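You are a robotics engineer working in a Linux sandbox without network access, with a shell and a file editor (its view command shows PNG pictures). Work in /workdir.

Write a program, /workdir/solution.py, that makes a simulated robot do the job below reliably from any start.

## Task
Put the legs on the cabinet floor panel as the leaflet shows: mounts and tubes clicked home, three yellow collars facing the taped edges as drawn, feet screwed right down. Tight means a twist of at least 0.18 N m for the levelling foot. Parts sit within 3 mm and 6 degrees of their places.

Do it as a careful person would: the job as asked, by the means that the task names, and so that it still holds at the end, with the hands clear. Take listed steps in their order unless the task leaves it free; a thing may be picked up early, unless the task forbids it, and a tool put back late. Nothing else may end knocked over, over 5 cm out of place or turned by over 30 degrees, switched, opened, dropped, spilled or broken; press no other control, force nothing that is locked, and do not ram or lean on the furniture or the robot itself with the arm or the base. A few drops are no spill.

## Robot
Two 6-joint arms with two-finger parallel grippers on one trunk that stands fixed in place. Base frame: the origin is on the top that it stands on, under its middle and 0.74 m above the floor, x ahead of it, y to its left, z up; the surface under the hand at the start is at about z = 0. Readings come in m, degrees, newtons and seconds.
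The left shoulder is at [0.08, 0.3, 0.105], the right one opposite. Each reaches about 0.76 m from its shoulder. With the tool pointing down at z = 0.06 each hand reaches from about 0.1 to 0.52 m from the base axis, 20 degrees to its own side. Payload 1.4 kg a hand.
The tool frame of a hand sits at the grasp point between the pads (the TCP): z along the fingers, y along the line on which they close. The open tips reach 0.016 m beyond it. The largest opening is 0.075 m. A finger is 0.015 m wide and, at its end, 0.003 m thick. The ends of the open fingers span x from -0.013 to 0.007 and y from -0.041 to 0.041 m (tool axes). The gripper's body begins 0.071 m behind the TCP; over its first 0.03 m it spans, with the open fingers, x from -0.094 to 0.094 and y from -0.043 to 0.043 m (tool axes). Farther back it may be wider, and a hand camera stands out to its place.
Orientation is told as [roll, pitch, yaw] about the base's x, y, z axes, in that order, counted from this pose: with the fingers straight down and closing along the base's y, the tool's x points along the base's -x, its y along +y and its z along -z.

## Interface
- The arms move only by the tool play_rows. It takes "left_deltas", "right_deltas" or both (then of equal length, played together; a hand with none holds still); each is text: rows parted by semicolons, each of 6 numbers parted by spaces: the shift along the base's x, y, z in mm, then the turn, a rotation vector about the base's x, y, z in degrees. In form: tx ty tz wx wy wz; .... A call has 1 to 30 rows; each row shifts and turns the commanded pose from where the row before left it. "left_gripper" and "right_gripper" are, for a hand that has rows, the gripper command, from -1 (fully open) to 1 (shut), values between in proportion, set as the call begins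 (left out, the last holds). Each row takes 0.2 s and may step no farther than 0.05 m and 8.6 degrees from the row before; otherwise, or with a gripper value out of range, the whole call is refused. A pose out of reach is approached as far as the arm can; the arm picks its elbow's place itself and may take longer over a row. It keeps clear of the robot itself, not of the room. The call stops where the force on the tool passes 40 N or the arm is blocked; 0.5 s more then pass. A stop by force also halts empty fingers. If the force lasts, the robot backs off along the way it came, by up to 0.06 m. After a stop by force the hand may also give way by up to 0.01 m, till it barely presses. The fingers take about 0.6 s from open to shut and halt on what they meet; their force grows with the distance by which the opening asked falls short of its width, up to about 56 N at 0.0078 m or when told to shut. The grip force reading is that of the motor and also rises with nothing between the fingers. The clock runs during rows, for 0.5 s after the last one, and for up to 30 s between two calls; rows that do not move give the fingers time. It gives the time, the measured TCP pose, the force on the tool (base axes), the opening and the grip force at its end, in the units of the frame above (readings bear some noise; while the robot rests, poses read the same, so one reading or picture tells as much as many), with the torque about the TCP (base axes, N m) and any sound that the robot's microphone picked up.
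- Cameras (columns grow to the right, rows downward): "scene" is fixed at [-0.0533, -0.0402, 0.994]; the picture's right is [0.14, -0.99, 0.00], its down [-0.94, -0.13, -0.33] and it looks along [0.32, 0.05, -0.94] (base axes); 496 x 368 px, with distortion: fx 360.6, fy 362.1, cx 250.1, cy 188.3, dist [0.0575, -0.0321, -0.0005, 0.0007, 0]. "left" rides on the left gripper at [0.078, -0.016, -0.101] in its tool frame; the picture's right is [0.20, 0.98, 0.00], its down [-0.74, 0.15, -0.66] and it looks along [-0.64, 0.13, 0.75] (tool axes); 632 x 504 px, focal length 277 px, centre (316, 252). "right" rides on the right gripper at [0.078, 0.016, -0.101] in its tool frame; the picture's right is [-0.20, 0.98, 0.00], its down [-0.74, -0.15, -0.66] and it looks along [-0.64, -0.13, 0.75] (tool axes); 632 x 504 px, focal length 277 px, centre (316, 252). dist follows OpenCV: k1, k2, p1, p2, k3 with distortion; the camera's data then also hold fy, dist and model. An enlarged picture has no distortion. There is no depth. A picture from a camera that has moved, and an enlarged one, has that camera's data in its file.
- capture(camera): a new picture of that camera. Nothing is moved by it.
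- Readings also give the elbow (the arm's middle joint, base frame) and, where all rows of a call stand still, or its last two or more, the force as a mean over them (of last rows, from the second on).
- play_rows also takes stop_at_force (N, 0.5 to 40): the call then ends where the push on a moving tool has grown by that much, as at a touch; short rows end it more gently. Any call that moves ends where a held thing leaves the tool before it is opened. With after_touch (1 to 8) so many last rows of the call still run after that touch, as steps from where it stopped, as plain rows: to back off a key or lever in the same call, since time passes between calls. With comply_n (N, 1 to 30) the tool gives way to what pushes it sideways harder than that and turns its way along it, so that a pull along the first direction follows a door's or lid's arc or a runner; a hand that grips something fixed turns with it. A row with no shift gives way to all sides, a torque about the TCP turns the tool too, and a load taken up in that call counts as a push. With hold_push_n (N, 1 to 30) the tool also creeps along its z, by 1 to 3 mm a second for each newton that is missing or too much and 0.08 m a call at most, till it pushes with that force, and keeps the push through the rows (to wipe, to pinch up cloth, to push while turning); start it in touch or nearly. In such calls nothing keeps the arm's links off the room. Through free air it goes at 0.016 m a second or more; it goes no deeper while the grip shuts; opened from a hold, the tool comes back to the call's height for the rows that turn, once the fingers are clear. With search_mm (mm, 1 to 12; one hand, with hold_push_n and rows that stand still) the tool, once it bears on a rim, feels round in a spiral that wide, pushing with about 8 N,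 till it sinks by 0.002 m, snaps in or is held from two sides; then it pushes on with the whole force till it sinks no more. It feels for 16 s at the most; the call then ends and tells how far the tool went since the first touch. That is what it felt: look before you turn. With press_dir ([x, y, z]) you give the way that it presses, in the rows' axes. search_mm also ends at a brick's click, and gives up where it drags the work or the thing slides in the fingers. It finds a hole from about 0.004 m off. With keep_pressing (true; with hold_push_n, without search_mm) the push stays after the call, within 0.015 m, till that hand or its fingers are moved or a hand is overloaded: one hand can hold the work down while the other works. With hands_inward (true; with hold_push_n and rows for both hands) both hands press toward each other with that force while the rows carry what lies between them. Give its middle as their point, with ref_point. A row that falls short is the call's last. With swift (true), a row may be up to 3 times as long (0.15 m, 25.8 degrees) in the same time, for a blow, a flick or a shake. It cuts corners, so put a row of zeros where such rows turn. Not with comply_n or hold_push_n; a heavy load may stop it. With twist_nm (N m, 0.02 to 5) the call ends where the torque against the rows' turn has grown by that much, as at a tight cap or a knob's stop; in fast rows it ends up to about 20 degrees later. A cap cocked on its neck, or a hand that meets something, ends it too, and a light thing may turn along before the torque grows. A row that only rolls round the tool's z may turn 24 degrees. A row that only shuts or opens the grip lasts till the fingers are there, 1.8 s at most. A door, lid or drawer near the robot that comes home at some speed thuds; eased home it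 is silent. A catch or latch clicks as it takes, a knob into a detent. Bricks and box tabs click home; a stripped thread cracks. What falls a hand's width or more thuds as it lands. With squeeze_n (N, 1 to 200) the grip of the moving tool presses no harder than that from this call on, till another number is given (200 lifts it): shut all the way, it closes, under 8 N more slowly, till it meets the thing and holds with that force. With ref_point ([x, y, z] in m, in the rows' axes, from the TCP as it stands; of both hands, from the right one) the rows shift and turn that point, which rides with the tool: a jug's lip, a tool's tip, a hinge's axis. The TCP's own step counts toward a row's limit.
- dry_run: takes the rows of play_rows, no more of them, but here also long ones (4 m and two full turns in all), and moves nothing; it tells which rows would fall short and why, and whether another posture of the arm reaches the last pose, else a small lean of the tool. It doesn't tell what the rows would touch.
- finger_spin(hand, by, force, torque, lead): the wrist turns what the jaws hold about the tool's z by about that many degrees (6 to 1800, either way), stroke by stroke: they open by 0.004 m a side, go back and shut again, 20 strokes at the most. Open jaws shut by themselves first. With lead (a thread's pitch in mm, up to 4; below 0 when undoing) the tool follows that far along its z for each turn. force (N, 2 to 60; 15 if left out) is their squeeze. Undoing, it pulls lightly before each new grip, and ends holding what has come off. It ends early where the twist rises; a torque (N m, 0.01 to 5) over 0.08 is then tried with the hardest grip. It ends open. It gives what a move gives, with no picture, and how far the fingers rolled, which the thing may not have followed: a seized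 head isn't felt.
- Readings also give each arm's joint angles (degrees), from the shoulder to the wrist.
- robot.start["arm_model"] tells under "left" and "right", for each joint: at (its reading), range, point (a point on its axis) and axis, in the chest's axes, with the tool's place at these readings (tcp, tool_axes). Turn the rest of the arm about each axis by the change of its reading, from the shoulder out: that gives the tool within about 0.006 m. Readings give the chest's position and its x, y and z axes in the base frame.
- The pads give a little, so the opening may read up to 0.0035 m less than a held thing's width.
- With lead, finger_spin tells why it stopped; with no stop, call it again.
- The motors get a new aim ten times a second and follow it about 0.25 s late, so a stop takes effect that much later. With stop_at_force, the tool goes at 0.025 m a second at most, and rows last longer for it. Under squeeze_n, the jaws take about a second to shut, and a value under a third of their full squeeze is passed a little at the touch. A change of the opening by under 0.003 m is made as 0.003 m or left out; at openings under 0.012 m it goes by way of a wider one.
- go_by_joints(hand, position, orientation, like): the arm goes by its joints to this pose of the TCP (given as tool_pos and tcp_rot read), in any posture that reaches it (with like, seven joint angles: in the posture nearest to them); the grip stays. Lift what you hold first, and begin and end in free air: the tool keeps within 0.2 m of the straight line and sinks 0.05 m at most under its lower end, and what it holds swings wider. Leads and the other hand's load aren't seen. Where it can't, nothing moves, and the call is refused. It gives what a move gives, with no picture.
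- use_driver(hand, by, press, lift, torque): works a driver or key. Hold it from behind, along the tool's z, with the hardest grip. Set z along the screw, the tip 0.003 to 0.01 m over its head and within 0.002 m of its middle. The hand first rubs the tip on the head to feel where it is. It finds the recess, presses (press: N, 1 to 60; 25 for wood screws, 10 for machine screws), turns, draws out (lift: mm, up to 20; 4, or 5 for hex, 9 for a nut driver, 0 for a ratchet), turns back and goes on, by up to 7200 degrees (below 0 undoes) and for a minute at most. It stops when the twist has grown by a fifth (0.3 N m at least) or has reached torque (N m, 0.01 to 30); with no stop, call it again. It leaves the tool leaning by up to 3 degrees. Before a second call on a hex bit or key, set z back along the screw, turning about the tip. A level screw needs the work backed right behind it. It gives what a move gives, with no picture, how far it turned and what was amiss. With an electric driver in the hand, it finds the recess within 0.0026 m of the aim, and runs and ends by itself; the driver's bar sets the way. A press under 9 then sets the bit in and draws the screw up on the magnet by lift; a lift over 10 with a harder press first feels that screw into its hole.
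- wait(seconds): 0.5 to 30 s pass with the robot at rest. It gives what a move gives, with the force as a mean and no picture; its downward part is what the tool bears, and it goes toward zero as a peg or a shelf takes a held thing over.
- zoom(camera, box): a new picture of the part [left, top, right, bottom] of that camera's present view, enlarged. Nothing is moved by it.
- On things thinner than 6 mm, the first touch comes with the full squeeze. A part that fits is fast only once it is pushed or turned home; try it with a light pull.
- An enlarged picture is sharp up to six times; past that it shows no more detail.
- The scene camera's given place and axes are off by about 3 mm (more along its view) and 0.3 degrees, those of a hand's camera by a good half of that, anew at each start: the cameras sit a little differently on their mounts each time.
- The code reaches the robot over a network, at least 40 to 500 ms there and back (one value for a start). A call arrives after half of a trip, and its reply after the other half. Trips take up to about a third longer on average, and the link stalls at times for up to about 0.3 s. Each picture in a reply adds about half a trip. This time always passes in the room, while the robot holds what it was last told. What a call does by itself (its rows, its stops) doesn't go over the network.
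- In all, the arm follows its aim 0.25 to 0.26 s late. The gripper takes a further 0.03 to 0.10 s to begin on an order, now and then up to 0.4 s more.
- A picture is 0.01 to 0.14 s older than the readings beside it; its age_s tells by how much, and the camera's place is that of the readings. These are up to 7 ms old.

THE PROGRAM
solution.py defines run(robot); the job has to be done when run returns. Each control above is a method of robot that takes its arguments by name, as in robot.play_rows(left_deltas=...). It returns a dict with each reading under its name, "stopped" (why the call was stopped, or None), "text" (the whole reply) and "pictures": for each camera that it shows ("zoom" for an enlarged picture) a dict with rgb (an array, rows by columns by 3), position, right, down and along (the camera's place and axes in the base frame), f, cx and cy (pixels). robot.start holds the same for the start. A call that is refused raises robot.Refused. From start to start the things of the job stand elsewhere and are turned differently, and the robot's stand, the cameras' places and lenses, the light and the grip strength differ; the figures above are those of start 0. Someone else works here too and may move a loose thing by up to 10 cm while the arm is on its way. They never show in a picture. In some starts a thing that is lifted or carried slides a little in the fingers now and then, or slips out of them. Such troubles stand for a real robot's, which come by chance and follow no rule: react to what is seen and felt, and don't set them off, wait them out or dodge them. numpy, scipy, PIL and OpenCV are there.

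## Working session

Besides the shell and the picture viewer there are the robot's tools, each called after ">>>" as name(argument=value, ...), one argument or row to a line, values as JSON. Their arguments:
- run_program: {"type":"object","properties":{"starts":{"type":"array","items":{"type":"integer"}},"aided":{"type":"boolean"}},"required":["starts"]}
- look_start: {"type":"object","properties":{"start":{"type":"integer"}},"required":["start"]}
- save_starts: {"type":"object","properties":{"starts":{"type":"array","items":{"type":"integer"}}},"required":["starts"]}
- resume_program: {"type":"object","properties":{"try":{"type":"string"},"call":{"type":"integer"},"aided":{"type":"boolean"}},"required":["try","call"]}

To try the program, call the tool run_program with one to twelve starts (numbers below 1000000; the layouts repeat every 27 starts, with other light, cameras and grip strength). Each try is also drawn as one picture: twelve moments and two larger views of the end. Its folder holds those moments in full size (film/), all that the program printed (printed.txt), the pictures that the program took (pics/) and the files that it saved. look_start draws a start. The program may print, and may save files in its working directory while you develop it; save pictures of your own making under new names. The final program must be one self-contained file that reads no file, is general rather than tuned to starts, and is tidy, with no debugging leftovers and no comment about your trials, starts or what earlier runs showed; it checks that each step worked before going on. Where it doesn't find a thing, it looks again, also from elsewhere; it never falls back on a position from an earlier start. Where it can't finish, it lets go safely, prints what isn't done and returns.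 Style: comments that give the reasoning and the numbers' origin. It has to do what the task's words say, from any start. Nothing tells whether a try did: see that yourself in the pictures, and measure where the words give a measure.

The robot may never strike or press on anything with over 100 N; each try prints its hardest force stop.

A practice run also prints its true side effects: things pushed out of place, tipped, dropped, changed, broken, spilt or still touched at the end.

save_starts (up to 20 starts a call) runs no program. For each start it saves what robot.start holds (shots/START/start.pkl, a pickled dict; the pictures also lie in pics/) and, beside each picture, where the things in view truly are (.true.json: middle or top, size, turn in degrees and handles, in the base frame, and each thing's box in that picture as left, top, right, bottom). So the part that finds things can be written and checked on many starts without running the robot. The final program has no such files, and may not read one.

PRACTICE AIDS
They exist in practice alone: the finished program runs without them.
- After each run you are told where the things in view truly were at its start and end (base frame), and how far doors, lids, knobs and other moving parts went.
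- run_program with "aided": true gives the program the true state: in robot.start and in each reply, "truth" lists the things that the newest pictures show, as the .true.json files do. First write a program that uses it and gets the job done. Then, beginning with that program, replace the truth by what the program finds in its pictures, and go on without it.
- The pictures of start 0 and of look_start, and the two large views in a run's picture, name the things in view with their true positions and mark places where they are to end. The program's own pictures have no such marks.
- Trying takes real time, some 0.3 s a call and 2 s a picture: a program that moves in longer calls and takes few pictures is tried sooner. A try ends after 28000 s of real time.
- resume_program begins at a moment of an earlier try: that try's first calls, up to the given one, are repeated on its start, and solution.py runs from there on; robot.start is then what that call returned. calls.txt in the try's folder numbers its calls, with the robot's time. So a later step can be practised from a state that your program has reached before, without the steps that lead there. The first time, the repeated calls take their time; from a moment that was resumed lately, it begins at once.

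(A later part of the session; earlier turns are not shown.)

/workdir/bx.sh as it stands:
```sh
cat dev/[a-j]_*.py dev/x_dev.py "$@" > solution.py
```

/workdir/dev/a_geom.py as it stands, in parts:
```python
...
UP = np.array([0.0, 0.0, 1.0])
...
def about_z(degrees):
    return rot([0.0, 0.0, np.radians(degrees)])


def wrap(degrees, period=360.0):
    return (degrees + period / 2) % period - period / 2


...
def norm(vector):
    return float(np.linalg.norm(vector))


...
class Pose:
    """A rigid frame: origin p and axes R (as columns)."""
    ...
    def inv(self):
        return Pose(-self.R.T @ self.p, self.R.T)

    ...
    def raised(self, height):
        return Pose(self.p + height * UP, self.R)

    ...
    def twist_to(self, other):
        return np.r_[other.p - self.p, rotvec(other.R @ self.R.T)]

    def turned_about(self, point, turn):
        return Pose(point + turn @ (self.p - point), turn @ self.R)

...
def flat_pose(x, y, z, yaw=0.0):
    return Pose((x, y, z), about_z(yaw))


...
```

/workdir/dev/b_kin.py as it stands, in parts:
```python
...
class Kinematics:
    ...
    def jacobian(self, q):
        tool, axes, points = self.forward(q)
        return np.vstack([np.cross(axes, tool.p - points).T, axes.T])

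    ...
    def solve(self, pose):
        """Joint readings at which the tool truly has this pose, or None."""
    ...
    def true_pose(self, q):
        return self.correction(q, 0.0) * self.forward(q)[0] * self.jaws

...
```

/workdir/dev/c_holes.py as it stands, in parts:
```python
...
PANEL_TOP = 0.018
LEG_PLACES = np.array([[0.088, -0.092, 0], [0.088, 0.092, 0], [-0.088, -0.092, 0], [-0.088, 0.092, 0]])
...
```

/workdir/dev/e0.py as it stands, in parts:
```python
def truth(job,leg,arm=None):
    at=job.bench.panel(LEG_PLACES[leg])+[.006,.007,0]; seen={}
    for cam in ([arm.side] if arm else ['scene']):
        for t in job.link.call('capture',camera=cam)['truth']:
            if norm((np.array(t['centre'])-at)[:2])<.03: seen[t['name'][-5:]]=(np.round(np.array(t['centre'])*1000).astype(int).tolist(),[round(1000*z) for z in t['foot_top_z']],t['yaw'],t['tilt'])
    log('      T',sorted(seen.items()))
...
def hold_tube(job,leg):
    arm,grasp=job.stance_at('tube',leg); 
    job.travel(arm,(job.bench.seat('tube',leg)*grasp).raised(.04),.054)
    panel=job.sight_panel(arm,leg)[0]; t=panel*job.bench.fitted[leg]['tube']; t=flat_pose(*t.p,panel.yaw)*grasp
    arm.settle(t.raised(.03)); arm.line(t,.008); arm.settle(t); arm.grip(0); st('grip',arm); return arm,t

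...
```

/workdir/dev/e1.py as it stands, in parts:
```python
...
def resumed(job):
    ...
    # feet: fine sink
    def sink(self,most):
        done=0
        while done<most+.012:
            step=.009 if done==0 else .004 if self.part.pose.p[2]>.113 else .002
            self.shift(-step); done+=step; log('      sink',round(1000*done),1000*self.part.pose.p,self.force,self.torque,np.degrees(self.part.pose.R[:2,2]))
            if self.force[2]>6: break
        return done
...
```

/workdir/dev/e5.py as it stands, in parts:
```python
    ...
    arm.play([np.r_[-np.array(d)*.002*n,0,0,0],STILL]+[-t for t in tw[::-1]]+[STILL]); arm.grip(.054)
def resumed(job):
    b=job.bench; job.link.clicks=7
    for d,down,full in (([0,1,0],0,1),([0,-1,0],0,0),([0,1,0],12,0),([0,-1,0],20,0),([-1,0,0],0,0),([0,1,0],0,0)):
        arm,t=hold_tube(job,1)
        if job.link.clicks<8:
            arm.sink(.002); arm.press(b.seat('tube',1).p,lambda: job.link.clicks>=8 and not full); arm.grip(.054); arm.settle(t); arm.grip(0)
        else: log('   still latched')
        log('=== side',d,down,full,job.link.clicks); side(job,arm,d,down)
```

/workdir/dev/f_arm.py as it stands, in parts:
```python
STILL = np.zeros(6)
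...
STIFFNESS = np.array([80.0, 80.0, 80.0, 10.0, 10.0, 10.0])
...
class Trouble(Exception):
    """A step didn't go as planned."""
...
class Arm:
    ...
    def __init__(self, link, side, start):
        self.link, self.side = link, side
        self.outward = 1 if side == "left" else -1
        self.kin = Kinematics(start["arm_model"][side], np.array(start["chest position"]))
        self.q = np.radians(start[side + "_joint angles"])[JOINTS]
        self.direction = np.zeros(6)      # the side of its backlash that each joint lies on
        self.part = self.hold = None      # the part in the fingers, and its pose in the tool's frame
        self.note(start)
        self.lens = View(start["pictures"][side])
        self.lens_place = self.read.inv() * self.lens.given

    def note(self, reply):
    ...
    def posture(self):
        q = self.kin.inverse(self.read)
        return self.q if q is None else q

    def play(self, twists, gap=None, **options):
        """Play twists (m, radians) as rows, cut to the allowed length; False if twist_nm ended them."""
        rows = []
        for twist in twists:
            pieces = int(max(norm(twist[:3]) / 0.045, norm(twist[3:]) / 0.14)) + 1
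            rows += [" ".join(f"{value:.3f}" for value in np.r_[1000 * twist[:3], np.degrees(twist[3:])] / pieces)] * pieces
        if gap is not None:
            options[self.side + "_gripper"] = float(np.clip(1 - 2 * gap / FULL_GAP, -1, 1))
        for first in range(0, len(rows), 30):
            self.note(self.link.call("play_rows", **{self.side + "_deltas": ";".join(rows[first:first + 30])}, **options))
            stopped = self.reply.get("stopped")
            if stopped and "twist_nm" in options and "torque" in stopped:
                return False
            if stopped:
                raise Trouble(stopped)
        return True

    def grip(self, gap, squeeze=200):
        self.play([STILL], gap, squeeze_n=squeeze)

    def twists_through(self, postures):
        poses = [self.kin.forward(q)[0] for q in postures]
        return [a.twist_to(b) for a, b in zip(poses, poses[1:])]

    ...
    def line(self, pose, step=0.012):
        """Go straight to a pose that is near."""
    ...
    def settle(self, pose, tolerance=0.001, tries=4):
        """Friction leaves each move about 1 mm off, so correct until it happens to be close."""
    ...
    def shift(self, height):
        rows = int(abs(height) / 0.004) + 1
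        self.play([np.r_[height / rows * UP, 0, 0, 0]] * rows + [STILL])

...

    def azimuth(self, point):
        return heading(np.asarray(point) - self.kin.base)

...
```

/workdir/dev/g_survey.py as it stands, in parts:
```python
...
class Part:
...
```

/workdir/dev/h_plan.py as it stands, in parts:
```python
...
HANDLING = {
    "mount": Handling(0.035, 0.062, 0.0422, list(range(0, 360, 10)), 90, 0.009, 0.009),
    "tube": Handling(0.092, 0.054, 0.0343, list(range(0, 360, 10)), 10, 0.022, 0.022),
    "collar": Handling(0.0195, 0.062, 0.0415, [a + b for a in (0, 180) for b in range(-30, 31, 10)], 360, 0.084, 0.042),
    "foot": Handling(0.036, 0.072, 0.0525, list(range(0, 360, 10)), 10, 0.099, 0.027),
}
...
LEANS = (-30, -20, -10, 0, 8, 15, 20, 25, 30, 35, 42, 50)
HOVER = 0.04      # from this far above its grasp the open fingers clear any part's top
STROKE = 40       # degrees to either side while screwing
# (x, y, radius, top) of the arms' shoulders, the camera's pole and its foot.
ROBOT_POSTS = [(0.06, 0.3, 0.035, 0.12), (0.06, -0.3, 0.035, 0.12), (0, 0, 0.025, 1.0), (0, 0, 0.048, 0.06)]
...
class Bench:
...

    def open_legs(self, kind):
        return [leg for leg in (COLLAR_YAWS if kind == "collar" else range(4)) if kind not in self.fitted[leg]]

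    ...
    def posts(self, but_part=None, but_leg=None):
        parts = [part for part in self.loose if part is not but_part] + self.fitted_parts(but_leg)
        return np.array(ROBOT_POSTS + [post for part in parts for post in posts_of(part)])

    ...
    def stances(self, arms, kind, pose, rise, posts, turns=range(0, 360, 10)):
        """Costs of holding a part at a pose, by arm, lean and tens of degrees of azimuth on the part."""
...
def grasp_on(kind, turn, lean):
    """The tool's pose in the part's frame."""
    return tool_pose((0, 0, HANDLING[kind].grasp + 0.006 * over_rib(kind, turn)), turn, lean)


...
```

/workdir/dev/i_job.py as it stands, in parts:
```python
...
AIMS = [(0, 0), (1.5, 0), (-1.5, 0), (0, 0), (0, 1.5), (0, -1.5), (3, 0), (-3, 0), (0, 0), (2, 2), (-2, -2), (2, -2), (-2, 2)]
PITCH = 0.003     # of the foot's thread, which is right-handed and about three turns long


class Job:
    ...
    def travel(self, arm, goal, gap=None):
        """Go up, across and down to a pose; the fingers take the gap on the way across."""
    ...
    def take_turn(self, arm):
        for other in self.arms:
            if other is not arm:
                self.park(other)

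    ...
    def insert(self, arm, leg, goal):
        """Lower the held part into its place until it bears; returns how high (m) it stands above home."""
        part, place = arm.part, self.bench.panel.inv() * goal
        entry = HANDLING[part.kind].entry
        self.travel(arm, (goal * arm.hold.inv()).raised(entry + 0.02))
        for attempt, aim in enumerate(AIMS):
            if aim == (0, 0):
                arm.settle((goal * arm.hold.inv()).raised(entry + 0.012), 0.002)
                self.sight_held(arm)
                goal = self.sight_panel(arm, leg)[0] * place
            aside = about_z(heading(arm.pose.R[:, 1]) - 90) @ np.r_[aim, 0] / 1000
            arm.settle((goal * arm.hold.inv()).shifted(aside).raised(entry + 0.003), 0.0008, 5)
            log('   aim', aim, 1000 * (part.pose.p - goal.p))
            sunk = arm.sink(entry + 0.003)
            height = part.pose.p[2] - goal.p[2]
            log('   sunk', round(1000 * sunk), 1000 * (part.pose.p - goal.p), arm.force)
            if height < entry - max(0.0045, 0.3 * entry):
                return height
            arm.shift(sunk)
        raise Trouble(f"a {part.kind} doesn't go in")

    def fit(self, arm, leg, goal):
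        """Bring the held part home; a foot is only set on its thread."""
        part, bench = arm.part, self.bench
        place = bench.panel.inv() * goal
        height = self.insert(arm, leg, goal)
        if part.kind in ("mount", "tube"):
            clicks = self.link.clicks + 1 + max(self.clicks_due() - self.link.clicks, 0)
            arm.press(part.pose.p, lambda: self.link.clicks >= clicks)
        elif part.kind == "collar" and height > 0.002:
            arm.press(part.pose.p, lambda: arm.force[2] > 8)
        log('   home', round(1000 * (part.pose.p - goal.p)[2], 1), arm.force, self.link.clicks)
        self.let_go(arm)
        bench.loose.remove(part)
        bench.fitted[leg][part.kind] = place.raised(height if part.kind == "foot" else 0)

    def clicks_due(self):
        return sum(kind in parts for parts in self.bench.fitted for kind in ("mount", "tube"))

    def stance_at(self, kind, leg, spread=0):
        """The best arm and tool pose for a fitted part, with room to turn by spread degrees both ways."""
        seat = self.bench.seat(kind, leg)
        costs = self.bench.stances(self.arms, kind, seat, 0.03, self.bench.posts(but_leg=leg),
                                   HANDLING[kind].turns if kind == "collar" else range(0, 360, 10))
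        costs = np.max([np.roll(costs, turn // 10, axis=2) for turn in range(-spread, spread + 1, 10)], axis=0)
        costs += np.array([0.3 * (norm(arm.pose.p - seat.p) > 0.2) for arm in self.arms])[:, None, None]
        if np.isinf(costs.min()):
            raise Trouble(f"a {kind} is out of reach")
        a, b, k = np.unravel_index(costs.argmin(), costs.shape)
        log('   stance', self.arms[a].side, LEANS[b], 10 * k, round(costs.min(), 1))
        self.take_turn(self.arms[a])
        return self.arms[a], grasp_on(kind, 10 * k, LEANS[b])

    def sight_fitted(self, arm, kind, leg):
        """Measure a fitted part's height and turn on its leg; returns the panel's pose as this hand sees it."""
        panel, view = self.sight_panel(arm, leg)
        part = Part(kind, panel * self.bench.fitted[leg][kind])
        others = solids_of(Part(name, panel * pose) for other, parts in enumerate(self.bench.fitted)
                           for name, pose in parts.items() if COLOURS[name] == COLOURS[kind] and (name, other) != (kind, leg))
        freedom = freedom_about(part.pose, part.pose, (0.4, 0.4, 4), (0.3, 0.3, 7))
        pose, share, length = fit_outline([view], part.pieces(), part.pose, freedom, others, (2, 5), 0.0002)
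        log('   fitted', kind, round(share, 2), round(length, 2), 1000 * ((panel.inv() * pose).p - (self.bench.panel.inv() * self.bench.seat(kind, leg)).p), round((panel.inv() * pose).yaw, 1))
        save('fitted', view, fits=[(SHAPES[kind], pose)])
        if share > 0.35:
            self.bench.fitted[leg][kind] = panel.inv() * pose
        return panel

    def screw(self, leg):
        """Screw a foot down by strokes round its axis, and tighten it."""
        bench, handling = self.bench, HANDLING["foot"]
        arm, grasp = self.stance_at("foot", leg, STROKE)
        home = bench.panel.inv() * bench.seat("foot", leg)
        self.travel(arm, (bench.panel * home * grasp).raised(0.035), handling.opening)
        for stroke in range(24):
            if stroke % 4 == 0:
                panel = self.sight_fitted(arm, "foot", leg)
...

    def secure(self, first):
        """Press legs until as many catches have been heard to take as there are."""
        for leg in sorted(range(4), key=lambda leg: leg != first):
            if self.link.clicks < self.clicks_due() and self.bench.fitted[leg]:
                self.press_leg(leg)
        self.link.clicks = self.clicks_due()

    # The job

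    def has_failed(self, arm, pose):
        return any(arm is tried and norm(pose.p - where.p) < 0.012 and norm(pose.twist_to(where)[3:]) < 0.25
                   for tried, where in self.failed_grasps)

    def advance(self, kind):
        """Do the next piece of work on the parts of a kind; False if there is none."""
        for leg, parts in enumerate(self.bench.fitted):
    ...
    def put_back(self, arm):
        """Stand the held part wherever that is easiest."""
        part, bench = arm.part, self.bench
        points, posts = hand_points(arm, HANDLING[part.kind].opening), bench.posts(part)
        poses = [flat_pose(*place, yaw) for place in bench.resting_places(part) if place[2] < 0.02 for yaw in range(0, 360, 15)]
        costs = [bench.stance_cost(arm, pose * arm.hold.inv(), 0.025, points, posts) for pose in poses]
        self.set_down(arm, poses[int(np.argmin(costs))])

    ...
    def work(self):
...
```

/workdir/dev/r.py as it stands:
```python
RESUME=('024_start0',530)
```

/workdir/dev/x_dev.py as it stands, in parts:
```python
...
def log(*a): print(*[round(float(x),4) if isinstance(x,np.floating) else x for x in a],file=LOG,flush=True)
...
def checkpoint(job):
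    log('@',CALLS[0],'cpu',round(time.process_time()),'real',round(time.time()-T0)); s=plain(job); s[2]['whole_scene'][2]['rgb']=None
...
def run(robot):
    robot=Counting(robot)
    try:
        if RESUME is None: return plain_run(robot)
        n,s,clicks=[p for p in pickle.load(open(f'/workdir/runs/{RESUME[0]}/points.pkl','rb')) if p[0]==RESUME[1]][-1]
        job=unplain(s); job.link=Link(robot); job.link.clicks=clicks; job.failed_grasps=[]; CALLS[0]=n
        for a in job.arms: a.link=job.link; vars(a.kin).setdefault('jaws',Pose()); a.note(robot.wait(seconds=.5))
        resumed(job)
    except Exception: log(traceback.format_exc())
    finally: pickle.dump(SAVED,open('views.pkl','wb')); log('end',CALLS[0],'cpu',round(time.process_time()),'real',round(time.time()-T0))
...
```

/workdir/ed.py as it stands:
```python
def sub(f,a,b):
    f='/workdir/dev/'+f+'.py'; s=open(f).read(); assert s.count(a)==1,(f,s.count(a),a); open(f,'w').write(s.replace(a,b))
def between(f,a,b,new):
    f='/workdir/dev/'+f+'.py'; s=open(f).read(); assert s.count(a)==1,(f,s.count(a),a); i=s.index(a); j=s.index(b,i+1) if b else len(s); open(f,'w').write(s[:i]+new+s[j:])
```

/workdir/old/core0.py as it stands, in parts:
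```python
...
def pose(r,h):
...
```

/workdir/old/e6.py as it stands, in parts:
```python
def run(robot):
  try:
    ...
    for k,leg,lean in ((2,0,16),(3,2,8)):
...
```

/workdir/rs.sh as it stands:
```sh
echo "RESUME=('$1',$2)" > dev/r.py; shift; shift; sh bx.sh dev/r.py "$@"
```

```bash
cd /workdir && python3 - <<'E'
from ed import *
sub('f_arm','''        self.note(start)
        self.lens =''','''        self.wound = 0.0                  # the force (N) with which it is commanded to bear down
        self.note(start)
        self.lens =''')
sub('f_arm','''            stopped = self.reply.get("stopped")
''','''            stopped = self.reply.get("stopped")
            if stopped:    # the robot then takes the measured pose as the commanded one
                self.wound = 0.0
''')
between('f_arm','    def sink(self','    def azimuth','''    def sink(self, most, lowest=0.0):
        """Go down until the tool bears on something or is at the lowest height; returns the length commanded.

        The first step is the longest, since friction swallows some 5 mm of it."""
        done, step = 0.0, 0.009
        while done < most + 0.01 and self.pose.p[2] > lowest:
            before = self.pose.p[2]
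            self.shift(-step)
            done += step
            if self.force[2] > 4.5 or (done > 0.01 and step > 0.004 > 0.0015 > before - self.pose.p[2] and self.force[2] > 2):
                break
            step = 0.0025 if lowest else 0.005
        return done

    def bearing(self, q, point, force):
        """What to command so that, at posture q, the tool bears straight down at a point.

        Soft joints would tip the tool and let it skid, so each joint is commanded past its
        place by just what the force will bend it back."""
        lever = point - self.kin.true_pose(q).p
        return q + force * self.kin.jacobian(q).T @ np.r_[-UP, np.cross(lever, -UP)] / STIFFNESS

    def bear(self, point, force, gap=None):
        """Change the force with which the tool bears down at a point."""
        q, forces = self.posture(), np.linspace(self.wound, force, int(abs(force - self.wound) / 7) + 3)
        self.wound = force
        self.play(self.twists_through([self.bearing(q, point, each) for each in forces]) + [STILL], gap)

    def press(self, point, done):
        """Press at a point, ever harder, until done() or nearly at the 40 N stop."""
        while not done() and self.force[2] < 35 and self.wound < 55:
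            self.bear(point, self.wound + np.clip((37 - self.force[2]) / 3, 1.5, 8))
            log('      press', round(self.wound), self.force, round(1000 * self.pose.p[2], 1), self.link.clicks)
        # It stays bearing a little: a pull would undo the catch.
        self.bear(point, np.clip(self.wound - self.force[2] + 4, 0, self.wound))
        self.wound = 0.0

    def orbit(self, point, degrees, drop=0.0, **options):
        """Turn the tool about the upright through a point, bearing down as before; False if twist_nm ended it."""
        shares = np.linspace(0, 1, int(abs(degrees) / 7) + 2)
        postures = [self.kin.solve(self.pose.turned_about(point, about_z(degrees * share)).raised(-drop * share))
                    for share in shares]
        if min(map(self.kin.margin, postures)) < -1:
            raise Trouble("a turn is out of reach")
        return self.play(self.twists_through([self.bearing(q, point, self.wound) for q in postures]) + [STILL], **options)

''')
sub('h_plan','10, 0.099, 0.027)','10, 0.1, 0.026)')
sub('h_plan','''STROKE = 40       # degrees to either side while screwing
''','')
sub('i_job','''PITCH = 0.003     # of the foot's thread, which is right-handed and about three turns long
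''','''PITCH, THREAD = 0.003, 0.009    # the foot's thread is right-handed and three turns long
# 3 N sideways at a leg's top lever its mount out of the catch; under this push (N) it takes over 8.
STEADYING = 14
''')
sub('i_job','''            sunk = arm.sink(entry + 0.003)
''','''            # A thread would jerk a held foot sideways as it takes, so a foot is let go 0.007 m above it.
            lowest = arm.pose.p[2] - (part.pose.p[2] - goal.p[2]) + THREAD + 0.008
            sunk = arm.sink(entry + 0.003, lowest if part.kind == "foot" else 0.0)
''')
sub('i_job','''if height < entry - max(0.0045, 0.3 * entry):''','''if height < entry - max(0.0045, 0.25 * entry):''')
sub('i_job','''place.raised(height if part.kind == "foot" else 0)''','''place.raised(THREAD if part.kind == "foot" else 0)''')
between('i_job','    def stance_at(','    def sight_fitted','''    def stance_at(self, kind, leg, swings=(0,)):
        """The best arm and grasp for a fitted part, and which of the swings (degrees both ways) it allows."""
        seat = self.bench.seat(kind, leg)
        costs = self.bench.stances(self.arms, kind, seat, 0.025, self.bench.posts(but_leg=leg),
                                   range(0, 360, 10) if len(swings) > 1 else HANDLING[kind].turns)
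        costs += np.array([0.3 * (norm(arm.pose.p - seat.p) > 0.2) for arm in self.arms])[:, None, None]
        # A short swing means many grips, and each is a chance to nudge the leg.
        costs = np.array([np.max([np.roll(costs, turn // 10, axis=2) for turn in range(-swing, swing + 1, 10)], axis=0)
                          + 150 / max(swing, 10) for swing in swings])
        if np.isinf(costs.min()):
            raise Trouble(f"a {kind} is out of reach")
        s, a, b, k = np.unravel_index(costs.argmin(), costs.shape)
        log('   stance', self.arms[a].side, LEANS[b], 10 * k, swings[s], round(costs.min(), 1))
        self.take_turn(self.arms[a])
        return self.arms[a], grasp_on(kind, 10 * k, LEANS[b]), swings[s]

''')
between('i_job','    def screw(self','    # The job','''    def reach_round(self, kind, leg, swings=(0,)):
        """Bring open fingers down round a fitted part; returns the arm, the grasp, the swing and the panel as seen."""
        arm, grasp, swing = self.stance_at(kind, leg, swings)
        if kind == "tube":    # above a collar
            grasp = grasp.raised(0.01)
        place = self.bench.panel.inv() * self.bench.seat(kind, leg).raised(THREAD * (kind == "foot")) * grasp
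        self.travel(arm, (self.bench.panel * place).raised(0.028), HANDLING[kind].opening)
        panel = self.sight_fitted(arm, kind, leg)
        place = place.raised(self.bench.height(kind, leg) - THREAD * (kind == "foot"))
        arm.settle((panel * place).raised(0.024), 0.0015)
        arm.line(panel * place, 0.008)
        return arm, grasp, swing, panel

    def take_hold(self, arm, kind, pose, squeeze=200):
        """Shut the fingers on a fitted part without pushing it sideways."""
        for _ in range(6):
            miss = arm.pose.twist_to(pose)
            if abs(miss[:3] @ pose.R[:, 1]) < 0.0005 and arm.miss(pose) < 0.0025:
                break
            arm.settle(pose, 0.0005, 1)
        before = arm.pose
        arm.grip(0, squeeze)
        log('   hold', _, 1000 * (before.p - pose.p) @ pose.R, 1000 * (arm.pose.p - before.p) @ pose.R, arm.gap, arm.force)
        if abs(arm.gap - HANDLING[kind].width) > 0.004:
            raise Trouble(f"the fingers missed a fitted {kind}")

    def stroke(self, arm, leg, panel, grasp, swing, **options):
        """Grip a foot at swing degrees and turn it clockwise to minus that; False if twist_nm ended it."""
        bench = self.bench
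        seat = panel * bench.panel.inv() * bench.seat("foot", leg)
        start = seat * flat_pose(0, 0, bench.height("foot", leg), swing) * grasp
        arm.orbit(seat.p, wrap(start.yaw - arm.pose.yaw), arm.pose.p[2] - start.p[2])
        self.take_hold(arm, "foot", start, 22)
        arm.bear(seat.p, STEADYING)
        log('   bear', arm.force, 1000 * (arm.pose.p - start.p))
        yaw = arm.pose.yaw
        free = arm.orbit(seat.p, -2 * swing, PITCH * swing / 180, **options)
        turned = wrap(yaw - arm.pose.yaw - swing) + swing
        bench.fitted[leg]["foot"] = bench.fitted[leg]["foot"].raised(-PITCH * turned / 360)
        log('   stroke', round(turned), free, arm.force, arm.torque, 1000 * (arm.pose.p - seat.p), self.link.clicks)
        return free

    def release_foot(self, arm, leg):
        """Open as the push is taken off: sooner the hand would drop, later the leg would stand unsteadied."""
        arm.bear(self.bench.seat("foot", leg).p, 0.0, HANDLING["foot"].opening)

    def screw(self, leg):
        """Screw a foot down by strokes round its axis, and tighten it."""
        arm, grasp, swing, panel = self.reach_round("foot", leg, SWINGS)
        for stroke in range(1, 900 // swing):    # five turns
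            tight = not self.stroke(arm, leg, panel, grasp, swing, twist_nm=0.22) and self.tighten(arm, leg)
            self.release_foot(arm, leg)
            if self.link.clicks < self.clicks_due():
                return
            if tight or stroke % 3 == 0:
                panel = self.sight_fitted(arm, "foot", leg)
            if tight and self.bench.height("foot", leg) < 0.002:
                self.tight.add(leg)
                return
            if tight:
                break
        self.unscrew(leg)
        raise Trouble("a foot didn't go right down")

    def tighten(self, arm, leg):
        """Turn on to twice the 0.18 N m asked for, as the reading is 0.1 unsure; the panel slips from 0.6."""
        axis = self.bench.seat("foot", leg).p
        arm.bear(axis, STEADYING)
        for _ in range(12):
            arm.orbit(axis, -2.5)
            log('      tighten', arm.torque, arm.force, round(arm.pose.yaw, 1))
            if arm.torque[2] > 0.36:
                return True
        return False

    def unscrew(self, leg):
        """Screw a foot out and stand it on the table."""
        bench = self.bench
        arm, grasp, swing, panel = self.reach_round("foot", leg, SWINGS)
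        self.tight.discard(leg)
        # Half a turn more than the picture asks for makes sure that the thread is free.
        for _ in range(int((180 + 360 * max(THREAD - bench.height("foot", leg), 0) / PITCH) / (2 * swing)) + 1):
            self.release_foot(arm, leg)
            self.stroke(arm, leg, panel, grasp, -swing)
            foot = bench.fitted[leg]["foot"]
            bench.fitted[leg]["foot"] = foot.raised(min(THREAD - bench.height("foot", leg), 0))
        arm.orbit(bench.seat("foot", leg).p, swing / 4)
        arm.bear(bench.seat("foot", leg).p, 0.0)
        arm.part = Part("foot", panel * bench.fitted[leg].pop("foot"))
        arm.hold = arm.pose.inv() * arm.part.pose
        bench.loose.append(arm.part)
        arm.shift(0.03)
        self.put_back(arm)

    def press_leg(self, leg):
        """Press a leg home again. Through a foot the catch doesn't take, so that comes off first."""
        if "foot" in self.bench.fitted[leg]:
            self.unscrew(leg)
        kind = "tube" if "tube" in self.bench.fitted[leg] else "mount"
        arm, grasp, _, panel = self.reach_round(kind, leg)
        seat = panel * self.bench.panel.inv() * self.bench.seat(kind, leg)
        self.take_hold(arm, kind, seat.raised(self.bench.height(kind, leg)) * grasp)
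        arm.press(seat.p, lambda: self.link.clicks >= self.clicks_due())
        arm.grip(HANDLING[kind].opening)
        for name in self.bench.fitted[leg]:
            self.bench.fitted[leg][name] = self.bench.fitted[leg][name].raised(-self.bench.height(name, leg))

    def secure(self, first):
        """Press legs until as many catches have been heard to take as there are."""
        for leg in sorted(range(4), key=lambda leg: (leg != first, "foot" in self.bench.fitted[leg])):
            if self.link.clicks < self.clicks_due() and self.bench.fitted[leg]:
                self.press_leg(leg)
        self.link.clicks = self.clicks_due()

''')
sub('i_job','''STEADYING = 14
''','''STEADYING = 14
SWINGS = (20, 30, 40, 50, 60, 70)    # degrees to either side that a stroke on a foot may take
''')
sub('h_plan','''    def open_legs(''','''    def height(self, kind, leg):
        """How far (m) a fitted part stands above its place."""
        return self.fitted[leg][kind].p[2] + PANEL_TOP - HANDLING[kind].seat

    def open_legs(''')
sub('x_dev',"vars(a.kin).setdefault('jaws',Pose());","vars(a.kin).setdefault('jaws',Pose()); a.wound=0.;")
s=open('dev/e0.py').read().replace("arm,grasp=job.stance_at","arm,grasp,_=job.stance_at"); open('dev/e0.py','w').write(s)
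open('dev/e6.py','w').write(s+'''
def resumed(job):
    lg=job.let_go
    def let(arm):
        lg(arm); leg=int(np.argmin([norm((job.bench.panel(l)-arm.pose.p)[:2]) for l in LEG_PLACES])); truth(job,leg,arm)
    job.let_go=let
    for i in range(4): job.advance('foot'); checkpoint(job)
    for leg in job.tight: truth(job,leg)
    job.unscrew(sorted(job.tight)[0]); checkpoint(job)
    job.work()
''')
E
sh rs.sh 020_start0 448 dev/e6.py
```

```text
(no output)
```

>>> resume_program(
  try="020_start0",
  call=448,
  aided=true,
)

```text
start 0: the program ran to its end; ended at 693 s after 26 calls; force stops 0; side effects: none; picture: runs/026_start0/film.png
truly, at the start (base frame, m): cabinet floor panel middle [0.29, 0.059, 0.009], turned -91.0 degrees; plinth collar middle [0.395, 0.244, 0.012], turned -62.0 degrees; plinth collar middle [0.449, 0.342, 0.012], turned -95.0 degrees; plinth collar middle [0.487, 0.123, 0.012], turned -31.0 degrees; leg mount middle [0.197, 0.241, 0.018], turned -85.0 degrees; leg tube middle [0.374, -0.122, 0.052], turned -87.0 degrees; levelling foot middle [0.104, -0.063, 0.021], turned -75.0 degrees; leg mount middle [0.163, 0.356, 0.018], turned -104.0 degrees; leg tube middle [0.382, -0.211, 0.052], turned -77.0 degrees; levelling foot middle [0.182, -0.191, 0.021], turned -87.0 degrees; leg mount middle [0.292, 0.246, 0.018], turned -81.0 degrees; leg tube middle [0.502, -0.155, 0.052], turned -104.0 degrees; levelling foot middle [0.278, -0.144, 0.021], turned -61.0 degrees; leg mount middle [0.286, 0.344, 0.018], turned -104.0 degrees; leg tube middle [0.485, -0.247, 0.052], turned -69.0 degrees; levelling foot middle [0.297, -0.257, 0.021], turned -83.0 degrees
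truly, at the end (base frame, m): cabinet floor panel middle [0.289, 0.059, 0.009], turned -91.0 degrees; plinth collar middle [0.194, -0.031, 0.096], turned -91.0 degrees; plinth collar middle [0.196, 0.153, 0.096], turned -91.0 degrees; plinth collar middle [0.377, -0.044, 0.096], turned -1.0 degrees; leg mount middle [0.38, 0.15, 0.027], turned -91.0 degrees; leg tube middle [0.38, 0.15, 0.074], turned -58.0 degrees; levelling foot middle [0.104, -0.063, 0.021], turned -75.0 degrees; leg mount middle [0.204, 0.152, 0.027], turned 179.0 degrees; leg tube middle [0.201, -0.032, 0.074], turned -29.0 degrees; levelling foot middle [0.182, -0.191, 0.021], turned -87.0 degrees; leg mount middle [0.201, -0.032, 0.027], turned 179.0 degrees; leg tube middle [0.204, 0.152, 0.074], turned -49.0 degrees; levelling foot middle [0.201, -0.032, 0.13], turned -38.0 degrees; leg mount middle [0.377, -0.034, 0.027], turned 89.0 degrees; leg tube middle [0.377, -0.034, 0.074], turned -36.0 degrees; levelling foot middle [0.297, -0.257, 0.021], turned -83.0 degrees
```

```bash
cd /workdir; cut -c1-200 runs/026_start0/log.txt | grep -v " panel\| loose\| grip \| aim" | head -220
```

```text
MOVE foot 2 right 0.4 [ 270.69 -151.96   -0.13] lean 15 t 658.9
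   held 0.7 0.08 [ 0.83 -1.12 -0.84] [-0.8  -0.01 -0.47] y -1.52
   sunk 12 [-0.73 -0.78 16.82] [-0.5  0.7  0.4]
   home 16.0 [-0.5  0.7  0.4] 8
      T [(' foot', ([201, -32, 130], [109, 150], -38.0, 0)), (' tube', ([201, -32, 74], [22, 126], -29.0, 0)), ('mount', ([201, -32, 27], [9, 44], 179.0, 0)), ('ollar', ([194, -31, 96], [84, 108], -91
@ 474 cpu 6 real 34
Traceback (most recent call last):
  File "solution.py", line 1772, in run
    resumed(job)
    ~~~~~~~^^^^^
  File "solution.py", line 1825, in resumed
    for i in range(4): job.advance('foot'); checkpoint(job)
                                            ~~~~~~~~~~^^^^^
  File "solution.py", line 1754, in checkpoint
    POINTS.append((CALLS[0],s,job.link.clicks)); pickle.dump(POINTS,open('points.pkl','wb'))
                                                 ~~~~~~~~~~~^^^^^^^^^^^^^^^^^^^^^^^^^^^^^^^^
AttributeError: Can't get local object 'resumed.<locals>.let'

end 474 cpu 6 real 34
```

```bash
cd /workdir; ls; ls dev; wc -l dev/*.py; cat bx.sh rs.sh ed.py
```

```text
bx.sh
dev
ed.py
lg.sh
lv.py
mont.py
old
pics
plot.py
rs.sh
runs
shots
solution.py
start0
t.py
t2.py
t3.py
t4.py
v
a_geom.py
b_kin.py
c_holes.py
d_fit.py
e0.py
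e1.py
e2.py
e3.py
e4.py
e5.py
e6.py
e_parts.py
f_arm.py
g_survey.py
h_plan.py
i_job.py
r.py
x_dev.py
   130 dev/a_geom.py
   133 dev/b_kin.py
    77 dev/c_holes.py
   185 dev/d_fit.py
    42 dev/e0.py
    51 dev/e1.py
    37 dev/e2.py
    50 dev/e3.py
    50 dev/e4.py
    61 dev/e5.py
    52 dev/e6.py
    35 dev/e_parts.py
   232 dev/f_arm.py
   185 dev/g_survey.py
   222 dev/h_plan.py
   526 dev/i_job.py
     1 dev/r.py
    50 dev/x_dev.py
  2119 total
cat dev/[a-j]_*.py dev/x_dev.py "$@" > solution.py
echo "RESUME=('$1',$2)" > dev/r.py; shift; shift; sh bx.sh dev/r.py "$@"
def sub(f,a,b):
    f='/workdir/dev/'+f+'.py'; s=open(f).read(); assert s.count(a)==1,(f,s.count(a),a); open(f,'w').write(s.replace(a,b))
def between(f,a,b,new):
    f='/workdir/dev/'+f+'.py'; s=open(f).read(); assert s.count(a)==1,(f,s.count(a),a); i=s.index(a); j=s.index(b,i+1) if b else len(s); open(f,'w').write(s[:i]+new+s[j:])
```

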